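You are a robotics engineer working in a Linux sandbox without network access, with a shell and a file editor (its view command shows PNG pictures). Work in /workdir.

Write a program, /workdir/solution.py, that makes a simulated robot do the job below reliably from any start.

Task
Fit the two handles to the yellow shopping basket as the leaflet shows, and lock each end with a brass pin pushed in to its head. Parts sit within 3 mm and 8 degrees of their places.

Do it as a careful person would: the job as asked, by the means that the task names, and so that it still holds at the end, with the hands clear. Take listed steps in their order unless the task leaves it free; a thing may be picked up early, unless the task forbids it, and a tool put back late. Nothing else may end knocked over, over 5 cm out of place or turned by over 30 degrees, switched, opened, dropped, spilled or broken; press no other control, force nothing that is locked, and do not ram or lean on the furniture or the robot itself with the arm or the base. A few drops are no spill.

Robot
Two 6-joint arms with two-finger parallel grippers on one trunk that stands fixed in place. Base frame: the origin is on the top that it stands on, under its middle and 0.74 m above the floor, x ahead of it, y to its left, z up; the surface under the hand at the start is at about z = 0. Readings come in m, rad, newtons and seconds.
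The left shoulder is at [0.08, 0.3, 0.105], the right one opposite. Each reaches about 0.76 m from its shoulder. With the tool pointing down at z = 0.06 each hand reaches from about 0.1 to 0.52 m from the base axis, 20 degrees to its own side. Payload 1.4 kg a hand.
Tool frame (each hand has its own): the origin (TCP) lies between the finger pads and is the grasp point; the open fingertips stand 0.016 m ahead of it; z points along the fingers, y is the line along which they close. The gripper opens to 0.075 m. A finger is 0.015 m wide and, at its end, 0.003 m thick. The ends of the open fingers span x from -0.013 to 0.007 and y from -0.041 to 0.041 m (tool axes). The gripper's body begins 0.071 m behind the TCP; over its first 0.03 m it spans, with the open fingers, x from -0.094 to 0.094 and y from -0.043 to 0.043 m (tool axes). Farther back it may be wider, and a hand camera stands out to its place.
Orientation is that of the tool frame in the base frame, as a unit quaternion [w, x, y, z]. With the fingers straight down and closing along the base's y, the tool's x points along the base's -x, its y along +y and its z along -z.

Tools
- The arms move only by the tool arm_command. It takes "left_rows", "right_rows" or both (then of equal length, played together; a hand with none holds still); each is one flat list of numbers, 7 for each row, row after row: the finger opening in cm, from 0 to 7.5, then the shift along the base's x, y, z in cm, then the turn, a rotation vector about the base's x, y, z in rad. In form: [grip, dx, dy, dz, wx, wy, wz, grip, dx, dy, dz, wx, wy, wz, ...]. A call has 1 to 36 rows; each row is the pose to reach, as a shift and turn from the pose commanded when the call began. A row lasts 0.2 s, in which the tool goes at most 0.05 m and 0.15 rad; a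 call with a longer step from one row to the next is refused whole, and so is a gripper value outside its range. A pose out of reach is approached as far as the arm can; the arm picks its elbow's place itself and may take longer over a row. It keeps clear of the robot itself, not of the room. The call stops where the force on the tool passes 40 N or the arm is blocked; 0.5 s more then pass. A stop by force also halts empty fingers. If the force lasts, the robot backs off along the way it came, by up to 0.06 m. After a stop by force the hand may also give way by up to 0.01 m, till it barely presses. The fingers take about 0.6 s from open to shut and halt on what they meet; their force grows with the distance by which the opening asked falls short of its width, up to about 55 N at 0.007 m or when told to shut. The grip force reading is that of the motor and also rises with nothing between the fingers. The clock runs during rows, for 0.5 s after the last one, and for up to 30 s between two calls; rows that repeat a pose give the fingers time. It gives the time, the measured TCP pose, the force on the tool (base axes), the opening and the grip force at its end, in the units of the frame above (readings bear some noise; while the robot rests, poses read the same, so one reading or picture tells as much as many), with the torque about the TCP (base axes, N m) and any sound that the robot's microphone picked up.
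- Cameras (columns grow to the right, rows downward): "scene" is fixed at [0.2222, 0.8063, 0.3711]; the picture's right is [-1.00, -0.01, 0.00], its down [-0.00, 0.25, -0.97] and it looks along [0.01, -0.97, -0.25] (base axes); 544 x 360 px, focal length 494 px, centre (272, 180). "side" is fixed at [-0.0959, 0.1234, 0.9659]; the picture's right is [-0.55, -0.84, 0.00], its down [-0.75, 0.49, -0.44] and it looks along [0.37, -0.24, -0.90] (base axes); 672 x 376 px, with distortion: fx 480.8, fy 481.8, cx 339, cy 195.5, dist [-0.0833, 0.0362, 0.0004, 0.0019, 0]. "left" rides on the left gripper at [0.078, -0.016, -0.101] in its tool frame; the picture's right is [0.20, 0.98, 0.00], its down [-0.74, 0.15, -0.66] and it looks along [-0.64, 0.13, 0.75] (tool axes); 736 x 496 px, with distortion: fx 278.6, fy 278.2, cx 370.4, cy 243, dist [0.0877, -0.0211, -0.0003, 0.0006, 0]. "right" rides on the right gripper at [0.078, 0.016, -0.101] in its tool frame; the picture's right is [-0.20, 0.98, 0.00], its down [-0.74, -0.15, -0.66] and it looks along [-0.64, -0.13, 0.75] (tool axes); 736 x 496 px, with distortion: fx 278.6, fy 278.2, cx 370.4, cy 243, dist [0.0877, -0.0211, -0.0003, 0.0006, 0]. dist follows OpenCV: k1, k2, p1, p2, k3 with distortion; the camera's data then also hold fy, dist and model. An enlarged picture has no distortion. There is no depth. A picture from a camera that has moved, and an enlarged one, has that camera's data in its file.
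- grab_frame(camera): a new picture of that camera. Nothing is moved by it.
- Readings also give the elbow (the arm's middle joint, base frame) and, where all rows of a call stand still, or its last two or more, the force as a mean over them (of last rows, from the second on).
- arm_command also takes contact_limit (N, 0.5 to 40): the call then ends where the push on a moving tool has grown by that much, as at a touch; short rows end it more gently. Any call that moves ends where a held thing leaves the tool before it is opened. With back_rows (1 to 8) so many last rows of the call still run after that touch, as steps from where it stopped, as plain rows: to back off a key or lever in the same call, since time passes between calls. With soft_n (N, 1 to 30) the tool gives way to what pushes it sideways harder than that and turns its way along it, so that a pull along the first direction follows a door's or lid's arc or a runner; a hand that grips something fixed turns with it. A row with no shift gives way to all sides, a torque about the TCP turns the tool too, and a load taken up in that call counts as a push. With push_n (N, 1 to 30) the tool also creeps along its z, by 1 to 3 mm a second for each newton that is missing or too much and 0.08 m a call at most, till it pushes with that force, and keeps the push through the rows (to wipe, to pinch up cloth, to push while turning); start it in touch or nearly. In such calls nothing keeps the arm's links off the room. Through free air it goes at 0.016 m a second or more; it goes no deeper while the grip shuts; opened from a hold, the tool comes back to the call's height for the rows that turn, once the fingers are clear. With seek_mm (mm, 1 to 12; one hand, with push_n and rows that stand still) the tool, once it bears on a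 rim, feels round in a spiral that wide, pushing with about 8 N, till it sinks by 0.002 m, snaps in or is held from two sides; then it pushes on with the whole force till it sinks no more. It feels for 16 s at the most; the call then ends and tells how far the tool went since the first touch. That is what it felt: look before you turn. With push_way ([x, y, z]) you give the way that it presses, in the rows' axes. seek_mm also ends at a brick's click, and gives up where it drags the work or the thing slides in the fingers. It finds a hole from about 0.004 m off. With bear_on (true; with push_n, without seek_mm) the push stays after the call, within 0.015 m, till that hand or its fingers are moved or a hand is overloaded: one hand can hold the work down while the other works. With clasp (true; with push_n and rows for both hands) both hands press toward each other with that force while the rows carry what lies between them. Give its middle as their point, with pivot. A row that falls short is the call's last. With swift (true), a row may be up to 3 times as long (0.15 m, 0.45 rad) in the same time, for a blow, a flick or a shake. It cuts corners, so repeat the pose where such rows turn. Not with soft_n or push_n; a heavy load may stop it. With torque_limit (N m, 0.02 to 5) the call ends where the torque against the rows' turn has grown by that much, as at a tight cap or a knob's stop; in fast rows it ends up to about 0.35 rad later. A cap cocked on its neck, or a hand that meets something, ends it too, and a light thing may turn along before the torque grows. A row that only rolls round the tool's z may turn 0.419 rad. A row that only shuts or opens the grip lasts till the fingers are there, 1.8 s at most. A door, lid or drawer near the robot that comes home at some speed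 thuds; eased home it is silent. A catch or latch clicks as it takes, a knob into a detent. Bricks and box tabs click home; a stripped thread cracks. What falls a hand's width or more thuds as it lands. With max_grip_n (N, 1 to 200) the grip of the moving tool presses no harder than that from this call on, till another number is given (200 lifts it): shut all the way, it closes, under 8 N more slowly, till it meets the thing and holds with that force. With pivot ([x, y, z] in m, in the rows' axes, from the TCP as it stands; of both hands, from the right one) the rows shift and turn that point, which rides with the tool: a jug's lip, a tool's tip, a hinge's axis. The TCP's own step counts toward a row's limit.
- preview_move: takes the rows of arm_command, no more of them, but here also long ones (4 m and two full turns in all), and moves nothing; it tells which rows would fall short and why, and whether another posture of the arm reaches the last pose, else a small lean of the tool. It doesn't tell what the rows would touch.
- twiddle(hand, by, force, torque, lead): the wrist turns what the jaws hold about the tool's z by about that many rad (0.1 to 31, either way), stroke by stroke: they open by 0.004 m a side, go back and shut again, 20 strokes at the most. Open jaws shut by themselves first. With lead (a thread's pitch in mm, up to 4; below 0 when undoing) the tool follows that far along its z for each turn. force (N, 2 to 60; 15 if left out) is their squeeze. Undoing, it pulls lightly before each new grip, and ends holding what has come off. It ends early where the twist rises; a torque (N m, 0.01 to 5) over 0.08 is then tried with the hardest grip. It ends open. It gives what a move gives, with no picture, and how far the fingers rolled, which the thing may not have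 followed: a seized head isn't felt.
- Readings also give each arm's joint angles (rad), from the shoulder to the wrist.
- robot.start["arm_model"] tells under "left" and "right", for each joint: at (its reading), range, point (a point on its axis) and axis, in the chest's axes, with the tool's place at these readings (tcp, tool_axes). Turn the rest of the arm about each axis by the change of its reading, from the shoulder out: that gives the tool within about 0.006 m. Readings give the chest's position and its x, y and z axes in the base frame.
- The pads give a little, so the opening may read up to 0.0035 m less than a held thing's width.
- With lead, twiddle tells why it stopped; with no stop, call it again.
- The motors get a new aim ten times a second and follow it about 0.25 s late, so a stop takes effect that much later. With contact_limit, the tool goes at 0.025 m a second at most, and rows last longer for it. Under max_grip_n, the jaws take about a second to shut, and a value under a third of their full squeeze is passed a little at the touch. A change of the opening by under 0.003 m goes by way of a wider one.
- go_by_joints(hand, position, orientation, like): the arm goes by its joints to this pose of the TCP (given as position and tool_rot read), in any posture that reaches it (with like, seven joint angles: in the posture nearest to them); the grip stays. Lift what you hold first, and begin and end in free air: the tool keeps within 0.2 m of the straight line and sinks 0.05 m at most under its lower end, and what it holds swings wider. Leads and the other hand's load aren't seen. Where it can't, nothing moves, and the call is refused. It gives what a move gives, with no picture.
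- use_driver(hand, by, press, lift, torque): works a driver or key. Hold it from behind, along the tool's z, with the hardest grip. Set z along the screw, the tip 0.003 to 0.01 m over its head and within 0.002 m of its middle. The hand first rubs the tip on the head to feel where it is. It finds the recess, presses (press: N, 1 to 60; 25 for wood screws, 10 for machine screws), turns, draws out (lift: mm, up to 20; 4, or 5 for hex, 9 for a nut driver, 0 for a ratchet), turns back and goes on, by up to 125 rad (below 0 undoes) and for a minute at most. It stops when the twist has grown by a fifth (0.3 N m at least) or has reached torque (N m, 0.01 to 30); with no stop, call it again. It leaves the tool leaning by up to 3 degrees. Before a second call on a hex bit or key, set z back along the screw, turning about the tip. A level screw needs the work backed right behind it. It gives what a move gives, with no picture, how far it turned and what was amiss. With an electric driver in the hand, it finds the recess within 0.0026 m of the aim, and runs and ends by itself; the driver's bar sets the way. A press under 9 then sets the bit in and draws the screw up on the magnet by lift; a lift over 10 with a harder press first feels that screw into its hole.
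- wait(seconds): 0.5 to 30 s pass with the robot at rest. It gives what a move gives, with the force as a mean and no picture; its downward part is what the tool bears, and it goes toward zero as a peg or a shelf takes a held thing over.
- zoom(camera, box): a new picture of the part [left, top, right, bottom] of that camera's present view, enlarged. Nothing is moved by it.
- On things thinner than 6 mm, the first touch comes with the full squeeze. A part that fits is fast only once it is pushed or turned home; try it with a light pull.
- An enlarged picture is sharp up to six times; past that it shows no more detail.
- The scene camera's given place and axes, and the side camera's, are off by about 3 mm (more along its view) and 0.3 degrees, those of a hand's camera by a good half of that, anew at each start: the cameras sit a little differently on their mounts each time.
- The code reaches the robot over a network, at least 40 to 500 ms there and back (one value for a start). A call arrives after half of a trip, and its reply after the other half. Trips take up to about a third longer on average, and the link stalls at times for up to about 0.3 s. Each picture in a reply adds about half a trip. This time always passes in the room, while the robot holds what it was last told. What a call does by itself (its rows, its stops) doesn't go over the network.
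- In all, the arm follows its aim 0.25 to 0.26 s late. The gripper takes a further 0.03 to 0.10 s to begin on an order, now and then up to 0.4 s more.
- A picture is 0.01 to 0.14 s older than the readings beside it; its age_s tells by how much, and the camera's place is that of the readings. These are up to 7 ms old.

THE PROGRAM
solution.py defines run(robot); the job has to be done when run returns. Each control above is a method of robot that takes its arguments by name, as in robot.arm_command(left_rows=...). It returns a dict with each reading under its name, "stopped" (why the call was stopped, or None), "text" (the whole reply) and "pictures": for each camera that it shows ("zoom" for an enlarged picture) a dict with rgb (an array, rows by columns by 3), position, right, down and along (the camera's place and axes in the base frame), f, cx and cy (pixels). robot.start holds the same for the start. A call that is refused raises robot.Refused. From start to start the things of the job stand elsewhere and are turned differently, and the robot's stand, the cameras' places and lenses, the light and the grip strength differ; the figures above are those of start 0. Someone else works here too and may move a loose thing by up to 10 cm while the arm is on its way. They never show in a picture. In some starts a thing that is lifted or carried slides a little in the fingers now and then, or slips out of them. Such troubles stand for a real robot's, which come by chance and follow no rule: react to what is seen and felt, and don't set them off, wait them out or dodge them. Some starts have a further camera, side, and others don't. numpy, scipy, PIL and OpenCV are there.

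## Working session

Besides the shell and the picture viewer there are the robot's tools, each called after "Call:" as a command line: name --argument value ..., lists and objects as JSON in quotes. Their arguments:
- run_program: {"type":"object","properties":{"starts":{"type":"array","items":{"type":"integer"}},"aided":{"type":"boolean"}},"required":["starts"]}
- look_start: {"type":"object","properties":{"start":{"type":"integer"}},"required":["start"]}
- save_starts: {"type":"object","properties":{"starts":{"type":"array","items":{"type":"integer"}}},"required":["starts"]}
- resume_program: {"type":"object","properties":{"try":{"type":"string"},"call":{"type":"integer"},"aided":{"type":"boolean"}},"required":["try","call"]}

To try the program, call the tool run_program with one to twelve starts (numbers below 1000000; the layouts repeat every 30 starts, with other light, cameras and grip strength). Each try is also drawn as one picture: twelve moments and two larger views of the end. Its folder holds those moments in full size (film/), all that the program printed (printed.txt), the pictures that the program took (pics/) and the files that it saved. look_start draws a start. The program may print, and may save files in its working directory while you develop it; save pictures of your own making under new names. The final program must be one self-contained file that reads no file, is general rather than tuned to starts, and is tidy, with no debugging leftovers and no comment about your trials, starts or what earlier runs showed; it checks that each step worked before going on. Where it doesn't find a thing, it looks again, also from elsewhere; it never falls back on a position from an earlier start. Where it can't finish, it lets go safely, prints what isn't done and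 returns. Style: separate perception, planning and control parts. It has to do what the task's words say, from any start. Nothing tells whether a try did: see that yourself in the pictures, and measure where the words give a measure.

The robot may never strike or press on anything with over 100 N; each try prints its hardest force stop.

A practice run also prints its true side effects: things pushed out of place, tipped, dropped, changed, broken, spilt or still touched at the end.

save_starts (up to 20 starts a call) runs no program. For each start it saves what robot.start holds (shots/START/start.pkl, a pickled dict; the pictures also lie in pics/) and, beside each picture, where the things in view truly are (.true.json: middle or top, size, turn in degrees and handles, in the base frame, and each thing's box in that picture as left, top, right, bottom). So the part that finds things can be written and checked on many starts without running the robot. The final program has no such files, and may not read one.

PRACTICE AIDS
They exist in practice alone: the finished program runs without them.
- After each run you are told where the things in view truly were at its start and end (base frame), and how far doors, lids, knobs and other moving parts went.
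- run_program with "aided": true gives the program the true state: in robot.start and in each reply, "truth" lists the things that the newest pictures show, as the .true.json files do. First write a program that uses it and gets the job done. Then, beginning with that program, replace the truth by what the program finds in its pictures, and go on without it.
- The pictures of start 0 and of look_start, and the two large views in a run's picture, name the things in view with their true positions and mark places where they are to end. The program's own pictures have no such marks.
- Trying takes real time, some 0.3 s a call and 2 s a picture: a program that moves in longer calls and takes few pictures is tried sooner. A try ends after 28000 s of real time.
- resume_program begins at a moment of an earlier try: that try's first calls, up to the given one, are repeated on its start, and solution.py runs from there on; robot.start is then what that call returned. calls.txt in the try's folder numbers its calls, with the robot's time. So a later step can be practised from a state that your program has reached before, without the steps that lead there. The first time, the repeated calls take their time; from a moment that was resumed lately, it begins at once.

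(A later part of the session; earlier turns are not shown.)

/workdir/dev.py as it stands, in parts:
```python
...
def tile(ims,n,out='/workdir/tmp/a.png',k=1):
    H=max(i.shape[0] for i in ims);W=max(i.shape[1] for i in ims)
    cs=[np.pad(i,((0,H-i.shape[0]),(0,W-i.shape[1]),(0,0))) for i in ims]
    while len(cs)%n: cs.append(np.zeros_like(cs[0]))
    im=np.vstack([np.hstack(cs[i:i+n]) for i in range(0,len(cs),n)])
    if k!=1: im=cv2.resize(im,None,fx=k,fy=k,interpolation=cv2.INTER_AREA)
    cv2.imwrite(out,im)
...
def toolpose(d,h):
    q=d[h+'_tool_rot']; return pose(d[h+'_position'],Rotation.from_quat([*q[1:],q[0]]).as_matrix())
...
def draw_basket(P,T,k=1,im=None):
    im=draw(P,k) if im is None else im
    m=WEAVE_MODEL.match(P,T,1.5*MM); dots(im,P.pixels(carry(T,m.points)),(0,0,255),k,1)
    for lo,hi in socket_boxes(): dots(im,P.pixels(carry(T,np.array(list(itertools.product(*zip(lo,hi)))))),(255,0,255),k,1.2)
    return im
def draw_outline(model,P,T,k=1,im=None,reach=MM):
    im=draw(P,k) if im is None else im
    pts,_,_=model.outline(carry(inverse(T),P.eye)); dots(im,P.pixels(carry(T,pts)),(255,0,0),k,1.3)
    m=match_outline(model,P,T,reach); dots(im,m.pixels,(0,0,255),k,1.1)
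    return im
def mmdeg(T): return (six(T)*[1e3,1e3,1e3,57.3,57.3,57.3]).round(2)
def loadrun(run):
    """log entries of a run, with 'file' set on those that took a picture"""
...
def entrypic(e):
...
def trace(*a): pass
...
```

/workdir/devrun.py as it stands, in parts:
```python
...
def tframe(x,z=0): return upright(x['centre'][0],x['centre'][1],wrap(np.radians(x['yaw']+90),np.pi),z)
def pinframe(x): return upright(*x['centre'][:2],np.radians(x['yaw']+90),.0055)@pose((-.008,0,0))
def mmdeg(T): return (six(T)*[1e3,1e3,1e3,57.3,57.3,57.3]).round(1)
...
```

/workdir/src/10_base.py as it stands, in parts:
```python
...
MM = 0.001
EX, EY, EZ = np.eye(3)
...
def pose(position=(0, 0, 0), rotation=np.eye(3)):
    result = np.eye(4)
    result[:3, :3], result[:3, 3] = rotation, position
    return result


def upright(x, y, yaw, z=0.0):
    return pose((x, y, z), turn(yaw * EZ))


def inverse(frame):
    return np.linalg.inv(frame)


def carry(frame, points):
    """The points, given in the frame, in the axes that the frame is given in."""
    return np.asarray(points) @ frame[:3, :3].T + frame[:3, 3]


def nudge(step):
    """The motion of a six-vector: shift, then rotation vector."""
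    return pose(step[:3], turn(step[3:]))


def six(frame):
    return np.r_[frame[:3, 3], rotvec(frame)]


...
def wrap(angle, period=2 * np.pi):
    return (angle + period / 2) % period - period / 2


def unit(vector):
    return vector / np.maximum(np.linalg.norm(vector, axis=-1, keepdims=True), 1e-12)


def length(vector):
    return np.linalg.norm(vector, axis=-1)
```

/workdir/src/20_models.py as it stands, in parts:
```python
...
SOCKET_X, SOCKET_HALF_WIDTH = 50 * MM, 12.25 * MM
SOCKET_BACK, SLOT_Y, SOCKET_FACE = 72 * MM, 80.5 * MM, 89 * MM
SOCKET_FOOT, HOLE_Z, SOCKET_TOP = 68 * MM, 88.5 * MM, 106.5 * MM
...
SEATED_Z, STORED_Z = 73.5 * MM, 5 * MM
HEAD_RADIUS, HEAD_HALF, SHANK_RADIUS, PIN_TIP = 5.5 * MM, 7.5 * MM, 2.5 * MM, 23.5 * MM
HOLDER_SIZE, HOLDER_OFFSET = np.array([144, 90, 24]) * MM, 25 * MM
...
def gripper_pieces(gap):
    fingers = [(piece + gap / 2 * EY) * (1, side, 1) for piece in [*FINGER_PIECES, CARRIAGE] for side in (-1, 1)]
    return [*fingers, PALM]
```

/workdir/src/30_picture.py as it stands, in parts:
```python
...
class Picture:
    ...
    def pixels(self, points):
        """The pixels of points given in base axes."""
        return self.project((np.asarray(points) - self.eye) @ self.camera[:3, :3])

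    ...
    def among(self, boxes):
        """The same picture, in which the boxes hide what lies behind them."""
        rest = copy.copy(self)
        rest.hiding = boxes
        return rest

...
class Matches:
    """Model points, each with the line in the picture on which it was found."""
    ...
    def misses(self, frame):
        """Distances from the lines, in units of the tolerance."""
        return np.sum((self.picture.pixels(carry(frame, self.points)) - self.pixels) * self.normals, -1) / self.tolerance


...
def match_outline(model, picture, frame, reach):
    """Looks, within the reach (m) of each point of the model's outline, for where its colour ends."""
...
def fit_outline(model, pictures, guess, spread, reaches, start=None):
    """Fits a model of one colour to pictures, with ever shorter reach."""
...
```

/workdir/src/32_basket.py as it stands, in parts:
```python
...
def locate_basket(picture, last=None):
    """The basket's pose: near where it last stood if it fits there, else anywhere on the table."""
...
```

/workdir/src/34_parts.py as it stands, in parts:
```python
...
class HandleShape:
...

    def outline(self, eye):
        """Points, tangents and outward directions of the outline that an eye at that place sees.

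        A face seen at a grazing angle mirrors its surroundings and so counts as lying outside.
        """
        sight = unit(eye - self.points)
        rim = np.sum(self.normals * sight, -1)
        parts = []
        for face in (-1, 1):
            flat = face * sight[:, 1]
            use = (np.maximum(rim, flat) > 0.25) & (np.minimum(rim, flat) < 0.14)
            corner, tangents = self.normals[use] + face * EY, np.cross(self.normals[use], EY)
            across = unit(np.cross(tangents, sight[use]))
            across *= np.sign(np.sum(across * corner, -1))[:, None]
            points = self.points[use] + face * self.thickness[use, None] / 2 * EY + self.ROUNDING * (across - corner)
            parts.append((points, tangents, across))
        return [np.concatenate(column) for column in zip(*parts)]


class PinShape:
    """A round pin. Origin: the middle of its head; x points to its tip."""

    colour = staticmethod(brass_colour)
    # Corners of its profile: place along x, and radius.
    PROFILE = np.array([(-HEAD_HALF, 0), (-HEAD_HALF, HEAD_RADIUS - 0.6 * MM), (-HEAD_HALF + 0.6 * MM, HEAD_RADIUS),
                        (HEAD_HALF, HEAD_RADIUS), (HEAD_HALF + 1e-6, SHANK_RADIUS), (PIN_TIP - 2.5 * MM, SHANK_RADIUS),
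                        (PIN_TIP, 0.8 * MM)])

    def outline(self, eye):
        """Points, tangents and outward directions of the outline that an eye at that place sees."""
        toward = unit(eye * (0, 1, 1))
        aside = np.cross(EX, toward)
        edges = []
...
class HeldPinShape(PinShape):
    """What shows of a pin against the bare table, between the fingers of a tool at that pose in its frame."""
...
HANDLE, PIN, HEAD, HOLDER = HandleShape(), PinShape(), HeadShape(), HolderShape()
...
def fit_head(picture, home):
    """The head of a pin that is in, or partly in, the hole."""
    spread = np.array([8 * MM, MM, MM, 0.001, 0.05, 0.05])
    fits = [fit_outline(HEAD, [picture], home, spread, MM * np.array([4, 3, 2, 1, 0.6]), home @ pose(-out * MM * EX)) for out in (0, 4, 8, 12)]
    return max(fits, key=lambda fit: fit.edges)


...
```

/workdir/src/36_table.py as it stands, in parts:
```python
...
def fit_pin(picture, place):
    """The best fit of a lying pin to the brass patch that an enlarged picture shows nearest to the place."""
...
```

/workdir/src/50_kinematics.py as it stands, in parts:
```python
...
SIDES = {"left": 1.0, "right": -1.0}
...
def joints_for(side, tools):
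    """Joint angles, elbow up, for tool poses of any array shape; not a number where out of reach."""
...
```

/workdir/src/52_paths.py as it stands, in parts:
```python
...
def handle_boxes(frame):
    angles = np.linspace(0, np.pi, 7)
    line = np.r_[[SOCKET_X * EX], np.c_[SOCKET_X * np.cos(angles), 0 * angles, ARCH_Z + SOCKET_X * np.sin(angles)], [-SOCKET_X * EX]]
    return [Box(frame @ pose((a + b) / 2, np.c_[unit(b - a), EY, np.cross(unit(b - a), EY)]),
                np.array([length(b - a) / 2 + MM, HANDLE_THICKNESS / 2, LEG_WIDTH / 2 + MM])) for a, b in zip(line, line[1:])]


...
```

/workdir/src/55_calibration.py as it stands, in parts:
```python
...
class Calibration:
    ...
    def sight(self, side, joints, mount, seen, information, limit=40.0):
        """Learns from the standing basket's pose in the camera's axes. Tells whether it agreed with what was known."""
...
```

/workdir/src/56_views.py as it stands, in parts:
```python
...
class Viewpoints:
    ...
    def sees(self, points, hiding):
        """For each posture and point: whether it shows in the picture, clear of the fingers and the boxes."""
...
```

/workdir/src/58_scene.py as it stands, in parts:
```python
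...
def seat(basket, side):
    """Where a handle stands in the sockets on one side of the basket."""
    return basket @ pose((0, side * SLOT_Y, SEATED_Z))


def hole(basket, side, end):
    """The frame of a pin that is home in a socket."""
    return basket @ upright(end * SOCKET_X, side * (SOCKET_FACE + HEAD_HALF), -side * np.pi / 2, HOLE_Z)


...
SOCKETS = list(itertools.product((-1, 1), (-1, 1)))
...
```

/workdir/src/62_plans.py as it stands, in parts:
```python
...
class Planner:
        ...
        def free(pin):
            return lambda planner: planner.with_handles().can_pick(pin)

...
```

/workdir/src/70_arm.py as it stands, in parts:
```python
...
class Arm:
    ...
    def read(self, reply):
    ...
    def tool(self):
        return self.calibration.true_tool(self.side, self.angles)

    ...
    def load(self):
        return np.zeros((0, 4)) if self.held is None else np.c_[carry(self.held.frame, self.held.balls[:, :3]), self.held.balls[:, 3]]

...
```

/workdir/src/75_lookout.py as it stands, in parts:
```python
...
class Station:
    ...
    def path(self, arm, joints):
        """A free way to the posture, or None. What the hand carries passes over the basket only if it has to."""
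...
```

View /workdir/tmp/a.png

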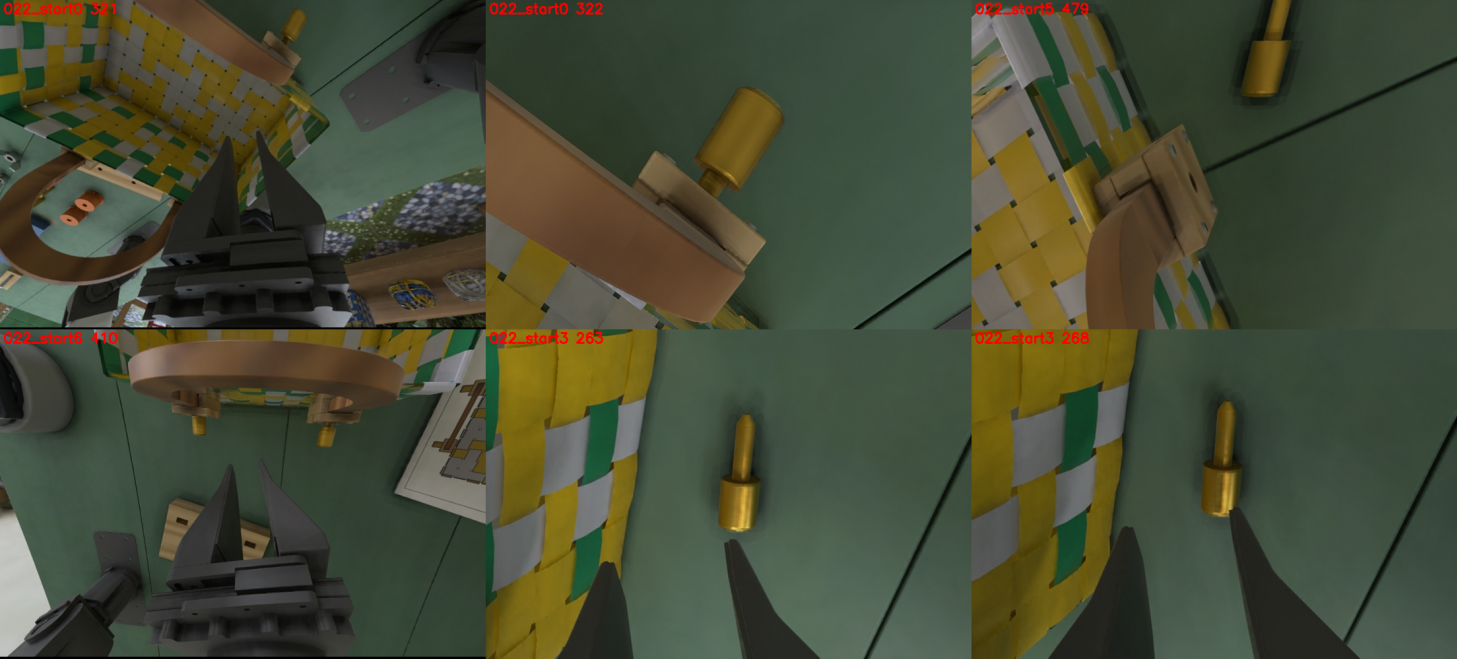

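```bash
cd /workdir && cat > t.py <<'E'
from dev import *
L=loadrun('runs/022_start3')
for a,e in zip(L[262:273],L[263:274]):
    if e['name']=='arm_command':
        r=np.reshape(e['kw']['right_rows'],(-1,7)); d=(np.array(e['read']['right_position'])-a['read']['right_position'])*1e3
        print(e['n'],len(r),'cmd',(r[-1,:4]*10).round(1),'moved',d.round(1),'z',e['read']['right_position'][2],'F',e['read']['right_contact_force'],e['read']['right_finger_gap'])
print([ (t['centre'],t['yaw']) for t in L[267]['truth'] if t['name']=='brass pin'])
L=loadrun('runs/022_start0'); e=L[321]; Z=entrypic(e); B=e['extra']['basket']
home=min((hole(B,*s) for s in SOCKETS),key=lambda h:length(h[:3,3]-Z.eye))
print(Z.free.mean(),Z.pixels(home[:3,3][None]))
m=match_outline(HEAD,Z,home,4*MM); print(m.tried,len(m.points))
Z2=Z.among([box for face in (-1,1) for box in handle_boxes(seat(B,face))]); m=match_outline(HEAD,Z2,home,4*MM); print(m.tried,len(m.points))
f=fit_head(Z2,home); print(f.likeness,f.edges,mmdeg(inverse(home)@f.frame))
print(grep:=[l for l in open('runs/022_start0/trace.txt') if l.startswith('321')])
E
python t.py; grep -h " down " runs/022_start*/trace.txt | cut -c1-80; grep -h " pin " runs/022_start*/trace.txt | awk '$4>0.5' | sed 's/\[/ /' | awk '{printf "%s ", $8}'
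```

```text
264 4 cmd [ 24.4  -1.1   3.4 -25. ] moved [  1.6   3.1 -21.7] z 0.0571 F [-0.4, 3.3, -0.2] 0.0241
265 1 cmd [24.4 -2.7  0.3 -3.2] moved [-1.3  0.5 -2.4] z 0.0547 F [0.0, 0.5, 0.4] 0.0241
266 1 cmd [24.4 -1.4 -0.2 -0.8] moved [-2.3  0.6 -0.2] z 0.0545 F [0.5, 2.1, 0.3] 0.0241
269 3 cmd [ 24.4  -1.4   0.6 -22.4] moved [ -1.2  -1.1 -22.7] z 0.0318 F [-0.6, -4.6, -0.8] 0.0241
270 1 cmd [24.4 -0.2  1.6  0.2] moved [-1.   1.1  0. ] z 0.0318 F [-0.6, -2.5, -0.1] 0.0241
271 1 cmd [24.4  0.7  0.6 -4.2] moved [ 0.5  0.4 -0.3] z 0.0315 F [-0.3, -0.5, 2.5] 0.0241
272 1 cmd [0. 0. 0. 0.] moved [0.8 3.  3.1] z 0.0346 F [0.6, -0.9, 1.8] 0.0
273 1 cmd [24.4  0.   0.   0. ] moved [ 0.1 -1.8 -2.1] z 0.0325 F [-0.2, -1.1, 1.7] 0.0238
166 287s down [ 0.6  1.2 -5.1 -1.   0.4  0.2] [-1.  -1.5  0.7]
290 416s down [-0.4 -0.3 -3.7  0.2 -0.2 -0. ] [2.8 2.5 7.4]
195 279s down [-1.9  0.7 -2.2 -0.3 -0.1 -0.1] [-0.1 -0.6  4.6]
271 375s down [ 1.4 -1.6 -5.  -0.   0.2 -0.2] [-0.3 -0.5  2.5]
179 254s down [-3.  -0.8 -4.   0.6  0.  -0.5] [ 2.  -0.4  3.8]
290 388s down [-2.2 -0.1 -3.5 -0.  -0.1  0.2] [ 0.7 -1.5 12.1]
180 252s down [-3.  -0.  -3.3  0.1  0.1 -0.1] [-0.1 -1.4 10.7]
314 402s down [-1.4 -0.1 -1.6 -0.3 -0.2  0.1] [-3.5 -0.7 10.7]
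0.6 1.8 2.4 4.2 5.6 6.4 4.2 4.5 in 2.5 4.5 3.7 3.4 3.9 3.3 2.4 2.5 2.6 3.9 3.8 1.2 4.8  5.2 5.2 9.8 10.2 3.1 3.4 3. 3.3 3.2 1.1 2.1 3.7 0.2 1.6 1.8 1. in 4.2 4.2 4.7 4.1 3.5 3.2 4.8 4.3 1.8 0.9 2.7 3.6 Traceback (most recent call last):
  File "/workdir/t.py", line 5, in <module>
    r=np.reshape(e['kw']['right_rows'],(-1,7)); d=(np.array(e['read']['right_position'])-a['read']['right_position'])*1e3
                 ~~~~~~~^^^^^^^^^^^^^^
KeyError: 'right_rows'
```

```bash
cd /workdir && cat > held.py <<'E'
"""held-pin zooms with the true pin pose (camera frame), from the truth at the following looks"""
from dev import *
def tframe(x,z=0): return upright(x['centre'][0],x['centre'][1],wrap(np.radians(x['yaw']+90),np.pi),z)
def collect(runs):
    out=[]
    for run in runs:
        L=loadrun(run); cur=None; tr=open(run+'/trace.txt').read().split('\n')
        heldn={int(l.split()[0]) for l in tr if ' held ' in l}; good={int(l.split()[0]) for l in tr if ' track ' in l and float(l.split()[3])>.85}
        for i,e in enumerate(L[:-1]):
            x=L[i+1]['extra']
            if not x['held']: cur=None; continue
            h=list(x['held'])[0]
            if e['n'] in heldn:
                Z=entrypic(e)
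                if cur is None: cur=dict(run=run,n=e['n'],zooms=[],pts=[],plan=e['extra']['held'][h],mount=Z.mount,h=h); out.append(cur)
                cur['zooms'].append((Z,x['held'][h]))
            if e['n'] in good and cur is not None:
                b=[t for t in e['truth'] if t['name']=='shopping basket']; B=x['basket']; cam=x[h][0]@x[h][1]
                if not b: continue
                TB=tframe(b[0])
                if TB[:3,0]@B[:3,0]<0: TB=TB@upright(0,0,np.pi)
                est=carry(x[h][0]@x['held'][h],8*MM*EX)
                ts=[carry(B@inverse(TB),t['centre']) for t in e['truth'] if t['name']=='brass pin']
                t=min(ts,key=lambda t:length(t-est))
                if length(t-est)<.02: cur['pts'].append(carry(inverse(cam),t))
    return [c for c in out if len(c['pts'])>2]
if __name__=='__main__':
    D=collect(sorted(glob.glob('runs/022_*'))); pickle.dump(D,open('tmp/held.pkl','wb')); ims=[]
    for c in D:
        Z,held=c['zooms'][0]; P=np.array(c['pts']); t=carry(Z.camera,P.mean(0)); F=Z.tool@held; plan=Z.tool@c['plan']
        print(c['run'][-6:],c['n'],len(P),'sd',(P.std(0)*1e3).round(1),'true-fit',((carry(inverse(F),t)-8*MM*EX)*1e3).round(1),'true-plan',((carry(inverse(plan),t)-8*MM*EX)*1e3).round(1),'ray',unit(carry(inverse(F),Z.eye)).round(2))
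        T=F@pose(carry(inverse(F),t)-8*MM*EX); Z.free[:]=1
        im=draw_outline(HeldPinShape(inverse(F)@Z.tool),Z,F,2); u,v=(2*Z.pixels(carry(F,4*MM*EX))).astype(int)
        ims.append(np.pad(im,((300,300),(300,300),(0,0)))[v+60:v+540,u+120:u+480])
    tile(ims,4)
E
python held.py
```

```text
start0 171 11 sd [0.6 0.4 0.3] true-fit [ 0.8 -0.1 -0.4] true-plan [ 0.4  0.2 -1.7] ray [0.5  0.02 0.87]
start0 295 4 sd [0.7 0.3 0.1] true-fit [ 0.7  0.4 -0.6] true-plan [ 4.4  0.5 -1.7] ray [ 0.53 -0.13  0.84]
start3 200 6 sd [0.4 0.4 0.4] true-fit [-2.2 -0.7  2.1] true-plan [-3.5 -1.1  0.9] ray [-0.87 -0.03  0.48]
start5 185 14 sd [0.5 0.4 0.4] true-fit [-4.3  0.6  2.2] true-plan [-8.3 -0.3 -0. ] ray [-0.9   0.13  0.41]
start5 295 15 sd [0.4 0.4 0.5] true-fit [-6.9  1.1  3.3] true-plan [-11.8  -0.4   0. ] ray [-0.91  0.13  0.39]
start6 186 14 sd [0.7 0.5 0.3] true-fit [-4.1  0.7  3.1] true-plan [-7.5  0.   0.7] ray [-0.86  0.1   0.51]
start6 319 17 sd [0.5 0.5 0.4] true-fit [-3.   0.8  1.2] true-plan [-3.2  0.7 -0.2] ray [-0.91  0.04  0.4 ]
```

View /workdir/tmp/a.png

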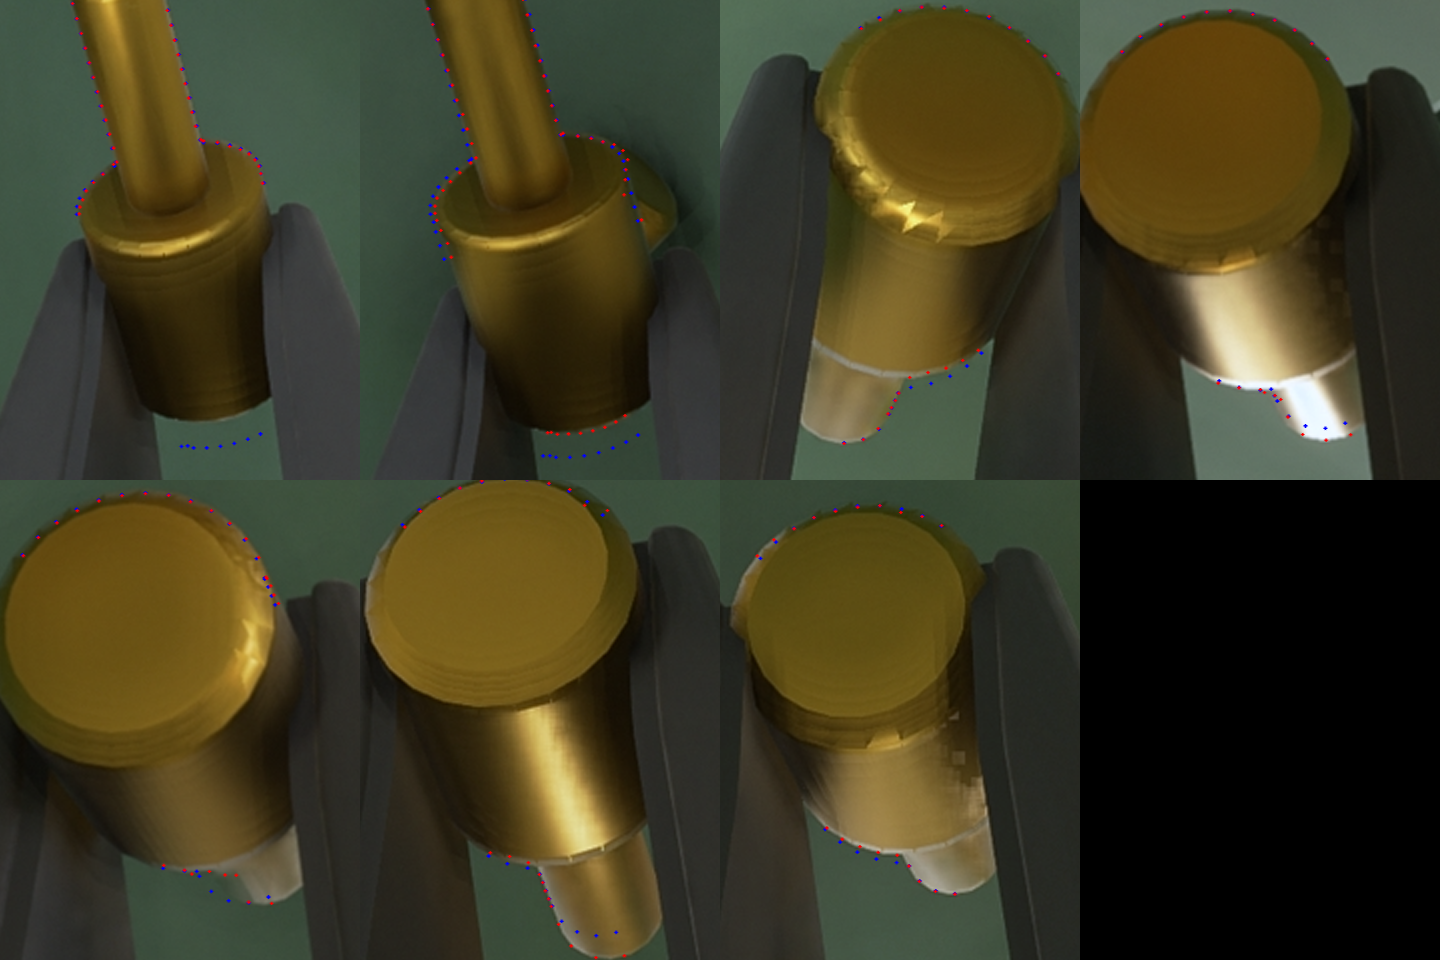

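```bash
cd /workdir && sed -n '/^def fit_pin/,/^def [a-z_]*(.*[^n]$/p' src/36_table.py | head -40; grep -n "def is_pin" -A3 src/36_table.py; cat > pinset.py <<'E'
"""zooms of pins lying on the table with their fits"""
from dev import *
def collect(runs):
    out=[]
    for run in runs:
        L=loadrun(run)
        for l in open(run+'/trace.txt'):
            w=l.replace('[',' ').replace(']',' ').split()
            if len(w)>10 and w[2]=='pin' and float(w[3])>.6:
                e=L[int(w[0])-1]; v=np.array(w[5:11],float); Z=entrypic(e)
                out.append((run,e['n'],Z,nudge(v*[1e-3,1e-3,1e-3,*[np.pi/180]*3])))
    return out
E
cat > t.py <<'E'
from pinset import *
from scipy.optimize import least_squares
from scipy.sparse import lil_matrix
data=collect(sorted(glob.glob('runs/022_*'))); print(len(data))
def profile(p):
    cb,cf,front,rs,tl,rt,R=p*MM
    return np.array([(-7.5*MM,0),(-7.5*MM,R-cb),(-7.5*MM+cb,R),(front-cf,R),(front,R-cf),(front+1e-6,rs),(PIN_TIP-tl,rs),(PIN_TIP,rt)])
def edges(p,eye):
    PR=profile(p); toward=unit(eye*(0,1,1)); aside=np.cross(EX,toward); E=[]
    for (lo,r),(hi,_) in PR[2:4],PR[5:7]:
        sine=r/max(length(eye[1:]),1.1*r)
        for out in (sine*toward+s*np.sqrt(1-sine**2)*aside for s in(-1,1)): E+=[(x*EX+r*out,EX,out) for x in np.linspace(lo+.8*MM,hi-.5*MM,14)]
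    for i,f,c in((1,-1,36),(2,-1,36),(3,1,36),(4,1,36),(6,1,16),(7,1,12)):
        x,r=PR[i]
        for a in np.arange(c)*2*np.pi/c:
            out=np.cos(a)*toward+np.sin(a)*aside; E.append((x*EX+r*out,np.cross(EX,out),unit(f*EX+out)))
    return map(np.array,zip(*E))
class M:
    colour=staticmethod(brass_colour)
    def __init__(s,p): s.p=p
    def outline(s,eye):
        P,T,O=edges(s.p,eye); sight=unit(P-eye); A=unit(np.cross(sight,T)); A*=np.sign(np.sum(A*O,-1))[:,None]
        rays=(P+.08*MM*A)[:,None]+np.arange(-32,32,.25)[:,None]*MM*sight[:,None]
        free=(length(rays[...,1:])>np.interp(rays[...,0],*profile(s.p)[1:].T,left=-1,right=-1)).all(1)
        return P[free],T[free],A[free]
p=np.array([1.,.5,7.3,2.5,2.5,.9,5.5]); frames=[d[3] for d in data]; SP=np.array([.01,.01,.01,.001,.004,.1])
for it in range(3):
    m=M(p); ms=[]
    for k,(s,n,P,H) in enumerate(data):
        frames[k]=fit_outline(m,[P],H,SP,MM*np.array([2,1.5,1,.7]),frames[k]).frame
        eye=carry(inverse(frames[k]),P.eye); q=match_outline(m,P,frames[k],1.2*MM); allp=next(edges(p,eye))
        ms.append((q,length(q.points[:,None]-allp).argmin(1),eye,P.focal[0]/length(eye)*MM))
    cache={}
    def res(v):
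        key=v[:7].tobytes()
        if key not in cache: cache[key]=[next(edges(v[:7],eye))[idx] for q,idx,eye,sc in ms]
        return np.concatenate([Matches(q.picture,cache[key][k],q.pixels,q.normals).misses(frames[k]@nudge(np.r_[v[7+4*k:10+4*k],0,0,v[10+4*k]*10]*1e-3))/sc for k,(q,idx,eye,sc) in enumerate(ms)]+[(v[:7]-p)*.02])
    N=sum(len(m_[1]) for m_ in ms); S=lil_matrix((N+7,7+4*len(ms))); S[:,:7]=1; o=0
    for k,m_ in enumerate(ms): S[o:o+len(m_[1]),7+4*k:11+4*k]=1; o+=len(m_[1])
    r=least_squares(res,np.r_[p,np.zeros(4*len(ms))],loss='cauchy',f_scale=.12,jac_sparsity=S,max_nfev=15,x_scale='jac')
    p=r.x[:7]; frames=[F@nudge(np.r_[r.x[7+4*k:10+4*k],0,0,r.x[10+4*k]*10]*1e-3) for k,F in enumerate(frames)]
    z=np.array([F[2,3] for F in frames])*1e3
    print(p.round(2),np.median(np.abs(r.fun)).round(3),'z %.1f +- %.1f'%(z.mean(),z.std()))
z=np.array([d[3][2,3] for d in data])*1e3; print('old z %.1f +- %.1f'%(z.mean(),z.std()))
E
time python t.py
```

```text
def fit_pin(picture, place):
    """The best fit of a lying pin to the brass patch that an enlarged picture shows nearest to the place."""
    brass = ((deep_brass_colour(cv2.GaussianBlur(picture.rgb, (0, 0), 1.5)) > 0.5) & (picture.free > 0)).astype(np.uint8)
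    scale = picture.focal[0] / length(place - picture.eye)
    count, labels, stats, middles = cv2.connectedComponentsWithStats(cv2.dilate(brass, np.ones((int(3 * MM * scale) | 1,) * 2)))
    misses = np.where(stats[:, cv2.CC_STAT_AREA] > (8 * MM * scale) ** 2, length(middles - picture.pixels(place)), np.inf)[1:]
    if count < 2 or misses.min() > 0.025 * scale:
        return Fit(np.eye(4))
    patch = picture.on_level(np.argwhere((labels == misses.argmin() + 1) & (brass > 0))[:, ::-1], HEAD_RADIUS)
    middle = patch.mean(0)
    along = np.linalg.svd(patch - middle, full_matrices=False)[2][0]
    guesses = [upright(*middle[:2], np.arctan2(along[1], along[0]) + yaw, HEAD_RADIUS) @ pose(-3 * MM * EX)
               for yaw in (0, np.pi, 0.5, -0.5, np.pi + 0.5, np.pi - 0.5)]
    spread = np.array([0.01, 0.01, 0.002, 0.001, 0.01, 0.5])
    fits = [fit_outline(PIN, [picture], guess, spread, MM * np.array([6, 4, 3, 2, 1, 0.6])) for guess in guesses]
    return max(fits, key=lambda fit: fit.edges)


def is_pin(fit):
153:def is_pin(fit):
154-    return fit.likeness > 0.55 and fit.edges >= 45
155-
156-
49
[0.94 0.22 6.64 2.49 2.37 1.04 5.49] 0.064 z 1.1 +- 4.2
[0.9  0.15 6.58 2.48 2.37 0.99 5.48] 0.058 z 1.6 +- 3.9
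[0.87 0.11 6.54 2.48 2.37 0.96 5.47] 0.059 z 1.9 +- 3.7
old z 3.5 +- 1.9
real	5m29.399s
user	5m26.311s
sys	0m0.598s
```

```bash
cd /workdir && python - <<'E'
p='src/20_models.py'; s=open(p).read()
s=s.replace("HEAD_RADIUS, HEAD_HALF, SHANK_RADIUS, PIN_TIP = 5.5 * MM, 7.5 * MM, 2.5 * MM, 23.5 * MM","HEAD_RADIUS, HEAD_HALF, SHANK_RADIUS, PIN_TIP = 5.5 * MM, 7 * MM, 2.5 * MM, 24 * MM")
s=s.replace("72 * MM, 80.5 * MM, 89 * MM","72 * MM, 80.5 * MM, 89.5 * MM")
open(p,'w').write(s)
p='src/34_parts.py'; s=open(p).read()
old=s[s.index("    PROFILE = np.array"):s.index("    def outline(self, eye):\n        \"\"\"Points, tangents and outward directions of the outline that an eye at that place sees.\"\"\"\n        toward")]
s=s.replace(old,'''    PROFILE = np.array([(-HEAD_HALF, 0), (-HEAD_HALF, HEAD_RADIUS - 0.9 * MM), (-HEAD_HALF + 0.9 * MM, HEAD_RADIUS),
                        (HEAD_HALF, HEAD_RADIUS), (HEAD_HALF + 1e-6, SHANK_RADIUS), (PIN_TIP - 2.4 * MM, SHANK_RADIUS),
                        (PIN_TIP, MM)])

''')
open(p,'w').write(s)
E
sed -i 's/8\*MM\*EX/8.5*MM*EX/g' held.py; sed -i 's/pose((-.008,0,0))/pose((-.0085,0,0))/' devrun.py
cat > t.py <<'E'
from pinset import *
import time
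for run in sorted(glob.glob('runs/022_*')):
    L=loadrun(run); D=collect([run])
    for l in open(run+'/trace.txt'):
        if ' down ' in l:
            n=int(l.split()[0]); h=[k[:-5] for k in L[n-1]['kw'] if k.endswith('_rows')][0]; tool=L[n]['extra'][h][0]
            table=min(carry(tool,p)[:,2].min() for p in gripper_pieces(L[n-1]['read'][h+'_finger_gap']))
            out=[]
            for _,m,Z,F in [d for d in D if n-16<d[1]<n]:
                t=time.time(); f=fit_pin(Z,F[:3,3]); t=time.time()-t
                g=fit_outline(PIN,[Z],f.frame,np.array([.02,.02,.02,.001,.004,.1]),MM*np.array([2,1.5,1,.7,.5]))
                out.append('%.1f/%.1f/%.1f(%.2f)'%(*((np.array([F[2,3],f.frame[2,3],g.frame[2,3]])-table-HEAD_RADIUS)*1e3),g.likeness))
            print(run[-6:],n,'table %.1f'%(table*1e3),'F %.1f'%L[n-1]['read'][h+'_contact_force'][2],'old/new/free',*out,'t %.1f'%t)
D=pickle.load(open('tmp/held.pkl','rb'))
for c in D:
    Z,held=c['zooms'][0]; t=carry(Z.camera,np.mean(c['pts'],0)); Z.free[:]=1; plan=Z.tool@c['plan']; out=[]
    for sp in ([2.5,1.5,1.5],[8,1.5,.3],[8,1.5,.15],[20,5,20]):
        shape=HeldPinShape(inverse(plan)@Z.tool); spread=np.r_[np.array(sp)*MM,.001,.03,.01]
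        f=max((fit_outline(shape,[Z],plan,spread,MM*np.array([4,3,2,1.2,.8,.5]),plan@nudge([x,0,0,0,0,0])) for x in(0,-6*MM)),key=lambda f:f.likeness)
        out.append(f'{((carry(inverse(f.frame),t)-8.5*MM*EX)*1e3).round(1)} {f.likeness:.2f}')
    print(c['run'][-6:],c['n'],*out)
E
time python t.py
```

```text
start0 166 table 5.1 F 0.7 old/new/free -5.0/-4.5/-4.3(1.00) -4.2/-3.5/-3.4(1.00) t 1.1
start0 290 table 2.7 F 7.4 old/new/free -4.0/-3.8/-4.0(1.00) -3.7/-3.0/-3.2(1.00) t 1.0
start3 195 table 1.9 F 4.6 old/new/free -2.6/-2.0/-2.0(0.99) -2.2/-1.8/-1.8(0.98) -2.2/-1.4/-1.4(0.99) t 0.9
start3 271 table 8.9 F 2.5 old/new/free -4.6/-3.8/-2.6(0.98) -4.2/-2.9/-2.0(1.00) t 1.2
start5 179 table 0.9 F 3.8 old/new/free -6.2/-4.4/-5.3(0.87) -4.8/-3.7/-3.9(0.86) t 0.9
start5 290 table -0.4 F 12.1 old/new/free -3.3/-3.0/-4.3(0.79) -4.1/-2.7/-4.4(0.67) t 1.4
start6 180 table 1.9 F 10.7 old/new/free -3.9/-3.7/-4.5(0.91) -4.2/-3.0/-3.1(0.82) t 0.8
start6 314 table 0.4 F 10.7 old/new/free -1.1/-0.9/-1.0(0.94) -1.6/-1.2/-1.2(0.81) t 0.9
start0 171 [ 1.2 -0.   1.6] 1.00 [-0.6 -0.1 -1.8] 0.85 [-0.6 -0.1 -1.9] 0.85 [2. 0. 3.] 1.00
start0 295 [0.8 0.  1.3] 1.00 [-0.7  0.6 -1.8] 0.84 [-0.7  0.6 -1.9] 0.84 [ 1.4 -0.1  2.4] 1.00
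start3 200 [-2.  -0.7  2.2] 1.00 [ 0.  -0.6  1. ] 1.00 [ 0.1 -0.6  1. ] 1.00 [-2.2 -0.7  2.3] 1.00
start5 185 [-3.4  0.6  1.8] 0.94 [ 0.6 -0.1 -0. ] 0.94 [ 0.6 -0.1 -0. ] 0.94 [ 0.4 -0.1  0.1] 0.94
start5 295 [-9.1 -0.8  3. ] 0.53 [-0.4 -0.2  0.4] 0.88 [-0.3 -0.2  0.3] 0.88 [-5.3  0.8  2.5] 0.84
start6 186 [-2.6  0.6  2.3] 0.95 [0.2 0.2 0.7] 0.91 [0.3 0.2 0.7] 0.91 [-1.4  0.5  1.6] 0.95
start6 319 [-2.5  0.8  1.1] 1.00 [-0.2  0.7  0.1] 1.00 [-0.1  0.7  0. ] 1.00 [-2.6  0.8  1.2] 1.00
real	0m36.453s
user	0m35.843s
sys	0m0.419s
```

```bash
cd /workdir && python - <<'E'
p='src/20_models.py'; s=open(p).read()
s=s.replace("5.5 * MM, 7 * MM, 2.5 * MM, 24 * MM","5.4 * MM, 6.9 * MM, 2.45 * MM, 23.5 * MM")
open(p,'w').write(s)
s=open('t.py').read()
s=s.replace("8.5*MM","8.3*MM").replace("([2.5,1.5,1.5],[8,1.5,.3],[8,1.5,.15],[20,5,20])","([6,1.5,1],[6,1.5,.6],[6,1.5,.4],[20,5,20])")
open('t.py','w').write(s)
E
sed -i 's/8.5\*MM\*EX/8.3*MM*EX/g' held.py; sed -i 's/pose((-.0085,0,0))/pose((-.0083,0,0))/' devrun.py; python t.py
cat > t2.py <<'E'
from dev import *
L=loadrun('runs/022_start0'); e=L[321]; Z=entrypic(e); B=e['extra']['basket']
home=min((hole(B,*s) for s in SOCKETS),key=lambda h:length(h[:3,3]-Z.eye))
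print(Z.free.mean(),Z.pixels(home[:3,3][None]))
m=match_outline(HEAD,Z,home,4*MM); print(m.tried,len(m.points))
Z2=Z.among([box for face in (-1,1) for box in handle_boxes(seat(B,face))]); m=match_outline(HEAD,Z2,home,4*MM); print(m.tried,len(m.points))
f=fit_head(Z2,home); print(f.likeness,f.edges,mmdeg(inverse(home)@f.frame))
print([l for l in open('runs/022_start0/trace.txt') if l.startswith('321')])
W=entrypic(L[320]); print(W.pixels(home[:3,3][None]),L[321]['kw'])
E
python t2.py
```

```text
start0 166 table 5.1 F 0.7 old/new/free -4.9/-2.1/-1.0(1.00) -4.1/-1.4/-0.7(1.00) t 1.3
start0 290 table 2.7 F 7.4 old/new/free -3.9/-0.9/-0.5(1.00) -3.6/-0.5/-0.6(1.00) t 1.3
start3 195 table 1.9 F 4.6 old/new/free -2.5/-0.1/0.2(0.99) -2.1/0.2/0.5(0.99) -2.1/0.2/0.3(1.00) t 1.2
start3 271 table 8.9 F 2.5 old/new/free -4.5/-1.3/0.7(0.99) -4.1/-1.3/0.8(1.00) t 1.3
start5 179 table 0.9 F 3.8 old/new/free -6.1/-2.6/-3.4(0.84) -4.7/-2.3/-2.4(0.88) t 0.8
start5 290 table -0.4 F 12.1 old/new/free -3.2/-1.6/-2.2(0.79) -4.0/-1.9/-2.8(0.67) t 0.9
start6 180 table 1.9 F 10.7 old/new/free -3.8/-2.2/-2.4(0.86) -4.1/-1.4/-1.4(0.82) t 0.9
start6 314 table 0.4 F 10.7 old/new/free -1.0/1.1/1.2(0.91) -1.5/0.4/0.4(0.80) t 1.4
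start0 171 [ 0.1 -0.1 -0.3] 1.00 [-0.4 -0.1 -1.3] 1.00 [-0.6 -0.1 -1.6] 0.96 [ 0.8 -0.   1. ] 1.00
start0 295 [-0.4  0.4 -0.8] 0.96 [-0.7  0.4 -1.3] 0.96 [-0.9  0.5 -1.6] 0.92 [0.2 0.2 0.3] 1.00
start3 200 [ 0.2 -0.7  1.1] 0.95 [ 0.4 -0.7  1. ] 0.95 [ 0.5 -0.7  0.9] 1.00 [ 0.  -0.7  1.2] 0.95
start5 185 [ 1.1 -0.1 -0.2] 0.94 [ 1.1 -0.1 -0.2] 0.94 [ 1.1 -0.1 -0.2] 0.94 [ 2.7 -0.4 -0.9] 1.00
start5 295 [-1.5  0.2  0.9] 0.83 [-0.7  0.1  0.6] 0.83 [-0.3 -0.   0.4] 0.83 [-3.1  0.6  1.6] 0.83
start6 186 [0.4 0.3 0.7] 0.95 [0.6 0.2 0.6] 0.95 [0.6 0.2 0.6] 0.95 [0.8 0.2 0.5] 0.95
start6 319 [-0.2  0.7  0.1] 1.00 [0.1 0.7 0. ] 1.00 [ 0.2  0.7 -0. ] 1.00 [-0.3  0.7  0.2] 1.00
1.0 [[295.3857 122.0045]]
51 0
51 0
0.0 0 [-0.  0.  0.  0.  0.  0.]
['321 458s look right 0.96 271 chi 251.7 [210.4 -82.9   0.    0.    0.   15.4]\n']
[[430.1091  34.2186]] {'camera': 'right', 'box': [348, 0, 554, 139]}
```

```bash
cd /workdir && cat > t2.py <<'E'
from dev import *
L=loadrun('runs/022_start0')
for e in L[317:323]: print(e['n'],e['name'],e['read']['time'],e['read']['right_position'],e['read']['right_tool_rot'],len(e['kw'].get('right_rows',[]))//7, json.load(open(e['file'])).get('age_s') if e.get('file') else '', np.degrees(joints_for(-1,toolpose(e['read'],'right'))).round(1))
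W=entrypic(L[320]); B=L[320]['extra']['basket']; f=locate_basket(W,B); print(f.likeness,f.edges,mmdeg(inverse(B)@f.frame))
Z=entrypic(L[321]); home=min((hole(f.frame,*s) for s in SOCKETS),key=lambda h:length(h[:3,3]-Z.eye))
tile([draw_outline(HEAD,W,home,1,draw_basket(W,f.frame)),draw_outline(HEAD,Z,home)],2)
E
python t2.py; grep -h "chi" runs/022_*/trace.txt | awk '$8>30' | cut -c1-90
```

```text
318 arm_command 447.8 [0.1935, -0.2353, 0.1056] [0.089, 0.571, 0.809, 0.109] 6  [  6.  -44.4 138.2  70.2   2.7 -76.8]
319 arm_command 453.2 [0.1964, -0.1857, 0.3838] [0.651, -0.357, 0.654, 0.142] 20  [ 69.1 -56.9 106.5  47.7 -28.   12.9]
320 arm_command 457.5 [0.1392, -0.094, 0.1409] [-0.08, 0.96, -0.241, 0.121] 18  [ 90.9 -14.9 117.5  72.  -15.8  61.6]
321 grab_frame 457.5 [0.1392, -0.094, 0.1409] [-0.08, 0.96, -0.241, 0.121] 0 0.026 [ 90.9 -14.9 117.5  72.  -15.8  61.6]
322 zoom 457.5 [0.1392, -0.094, 0.1409] [-0.08, 0.96, -0.241, 0.121] 0 0.023 [ 90.9 -14.9 117.5  72.  -15.8  61.6]
323 arm_command 463.1 [0.314, -0.2827, 0.3115] [0.402, -0.147, 0.902, -0.048] 20  [  9.1 -24.5  89.1  67.8  -4.9  11.6]
0.9550641866672576 295 [23.03 -8.34 13.37 -1.75 -4.44  0.54]
321 458s look right 0.96 271 chi 251.7 [210.4 -82.9   0.    0.    0.   15.4]
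160 311s look left 0.92 211 chi 2189.1 [321.   56.8   0.    0.    0.  -12.9]
166 319s look left 0.84 176 chi 10980.3 [316.1  53.2   0.    0.    0.  -12.6]
235 320s look left 0.99 263 chi 37.0 [282.3  -7.3   0.    0.    0.    1.3]
```

View /workdir/tmp/a.png

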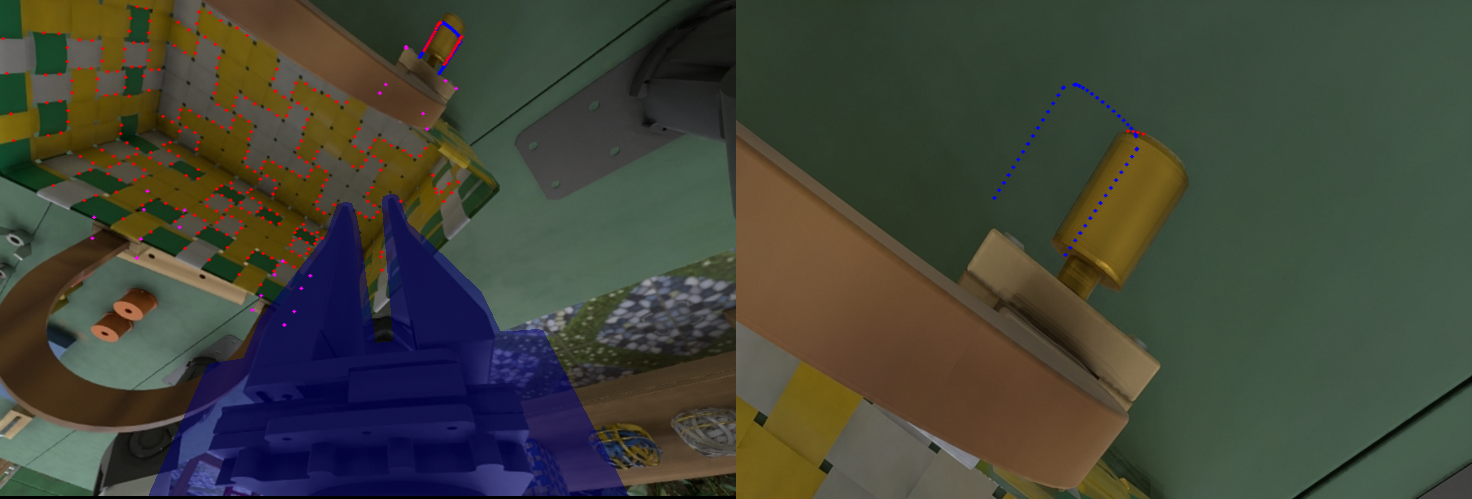

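```bash
cd /workdir && cat > t2.py <<'E'
from dev import *
def cam(f):
    P=json.load(open(f)); return pose(P['position'],Rotation.from_matrix(np.c_[P['right'],P['down'],P['along']]).as_matrix())
worst=[]
for run in sorted(glob.glob('runs/022_*')):
    L=loadrun(run); d=os.path.dirname([e for e in L if e.get('file')][0]['file'])
    M={h:None for h in SIDES}
    rel={h:[] for h in SIDES}
    for e in L:
        if e.get('file'): h=e['kw']['camera']; rel[h].append((e['n'],six(inverse(toolpose(e['read'],h))@cam(e['file']))))
    for h in SIDES:
        m=nudge(np.median([r for _,r in rel[h]],0))
        worst+=[(length(six(inverse(m)@nudge(r))[3:])*57.3,length(six(inverse(m)@nudge(r))[:3])*1e3,run[-6:],n) for n,r in rel[h]]
worst.sort(reverse=True); print(len(worst)); print([(round(a,2),round(b,1),r,n) for a,b,r,n in worst[:14]]); print(np.percentile([w[0] for w in worst],[50,90,99]))
L=loadrun('runs/022_start0'); print(L[319]['text'][:900]); r=np.reshape(L[319]['kw']['right_rows'],(-1,7)); print(r[-4:]); print(L[320]['text'][:600])
E
python t2.py | sed 's/np.float64//g'
```

```text
836
[((0.4), (2.9), 'start5', 46), ((0.39), (2.2), 'start0', 322), ((0.36), (0.4), 'start3', 200), ((0.35), (0.8), 'start6', 35), ((0.35), (2.8), 'start5', 52), ((0.34), (1.5), 'start0', 55), ((0.33), (1.5), 'start0', 54), ((0.33), (0.5), 'start3', 199), ((0.33), (1.4), 'start5', 479), ((0.3), (0.5), 'start3', 62), ((0.3), (0.5), 'start3', 61), ((0.29), (0.4), 'start3', 40), ((0.29), (0.4), 'start3', 39), ((0.29), (0.5), 'start3', 37)]
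[0.0829 0.1871 0.3181]
time: 457.5
left_position: [0.2769, 0.3391, 0.3152]
left_tool_rot: [0.396, -0.035, 0.916, 0.05]
left_contact_force: [0.3, 0.7, 0.4]
left_ft_torque: [0.02, -0.02, -0.01]
left_finger_gap: 0.075
left_grip_force: 0.1
left_joint angles: [-0.159, -0.504, 0.0, 1.548, 1.276, 1.574, -0.084]
left_elbow: [-0.0465, 0.2824, 0.3353]
right_position: [0.1392, -0.094, 0.1409]
right_tool_rot: [-0.08, 0.96, -0.241, 0.121]
right_contact_force: [0.2, -1.1, 0.4]
right_ft_torque: [0.02, 0.08, 0.0]
right_finger_gap: 0.0201
right_grip_force: 0.1
right_joint angles: [1.588, -0.26, 0.0, 2.051, 1.255, 1.847, -1.075]
right_elbow: [0.0612, -0.3477, 0.3601]
right joints allow a turn about the tool's z of: [3.491, -0.873]
chest position: [-0.0002, -0.0001, 0.1051]
chest axes: [[1.0, 0.0, 0.0], [0.0, 1.0, 0.0], [0.0, 0.0, 1.0]]
[[  2.      -4.4206  10.1387 -21.0051  -1.5223  -0.2422   0.9004]
 [  2.      -4.8629   9.7461 -22.652   -1.622   -0.2327   0.9794]
 [  2.      -5.1658   9.3919 -23.7338  -1.6895  -0.2239   1.0353]
 [  2.      -5.2992   9.214  -24.1981  -1.719   -0.2194   1.0604]]
taken
```

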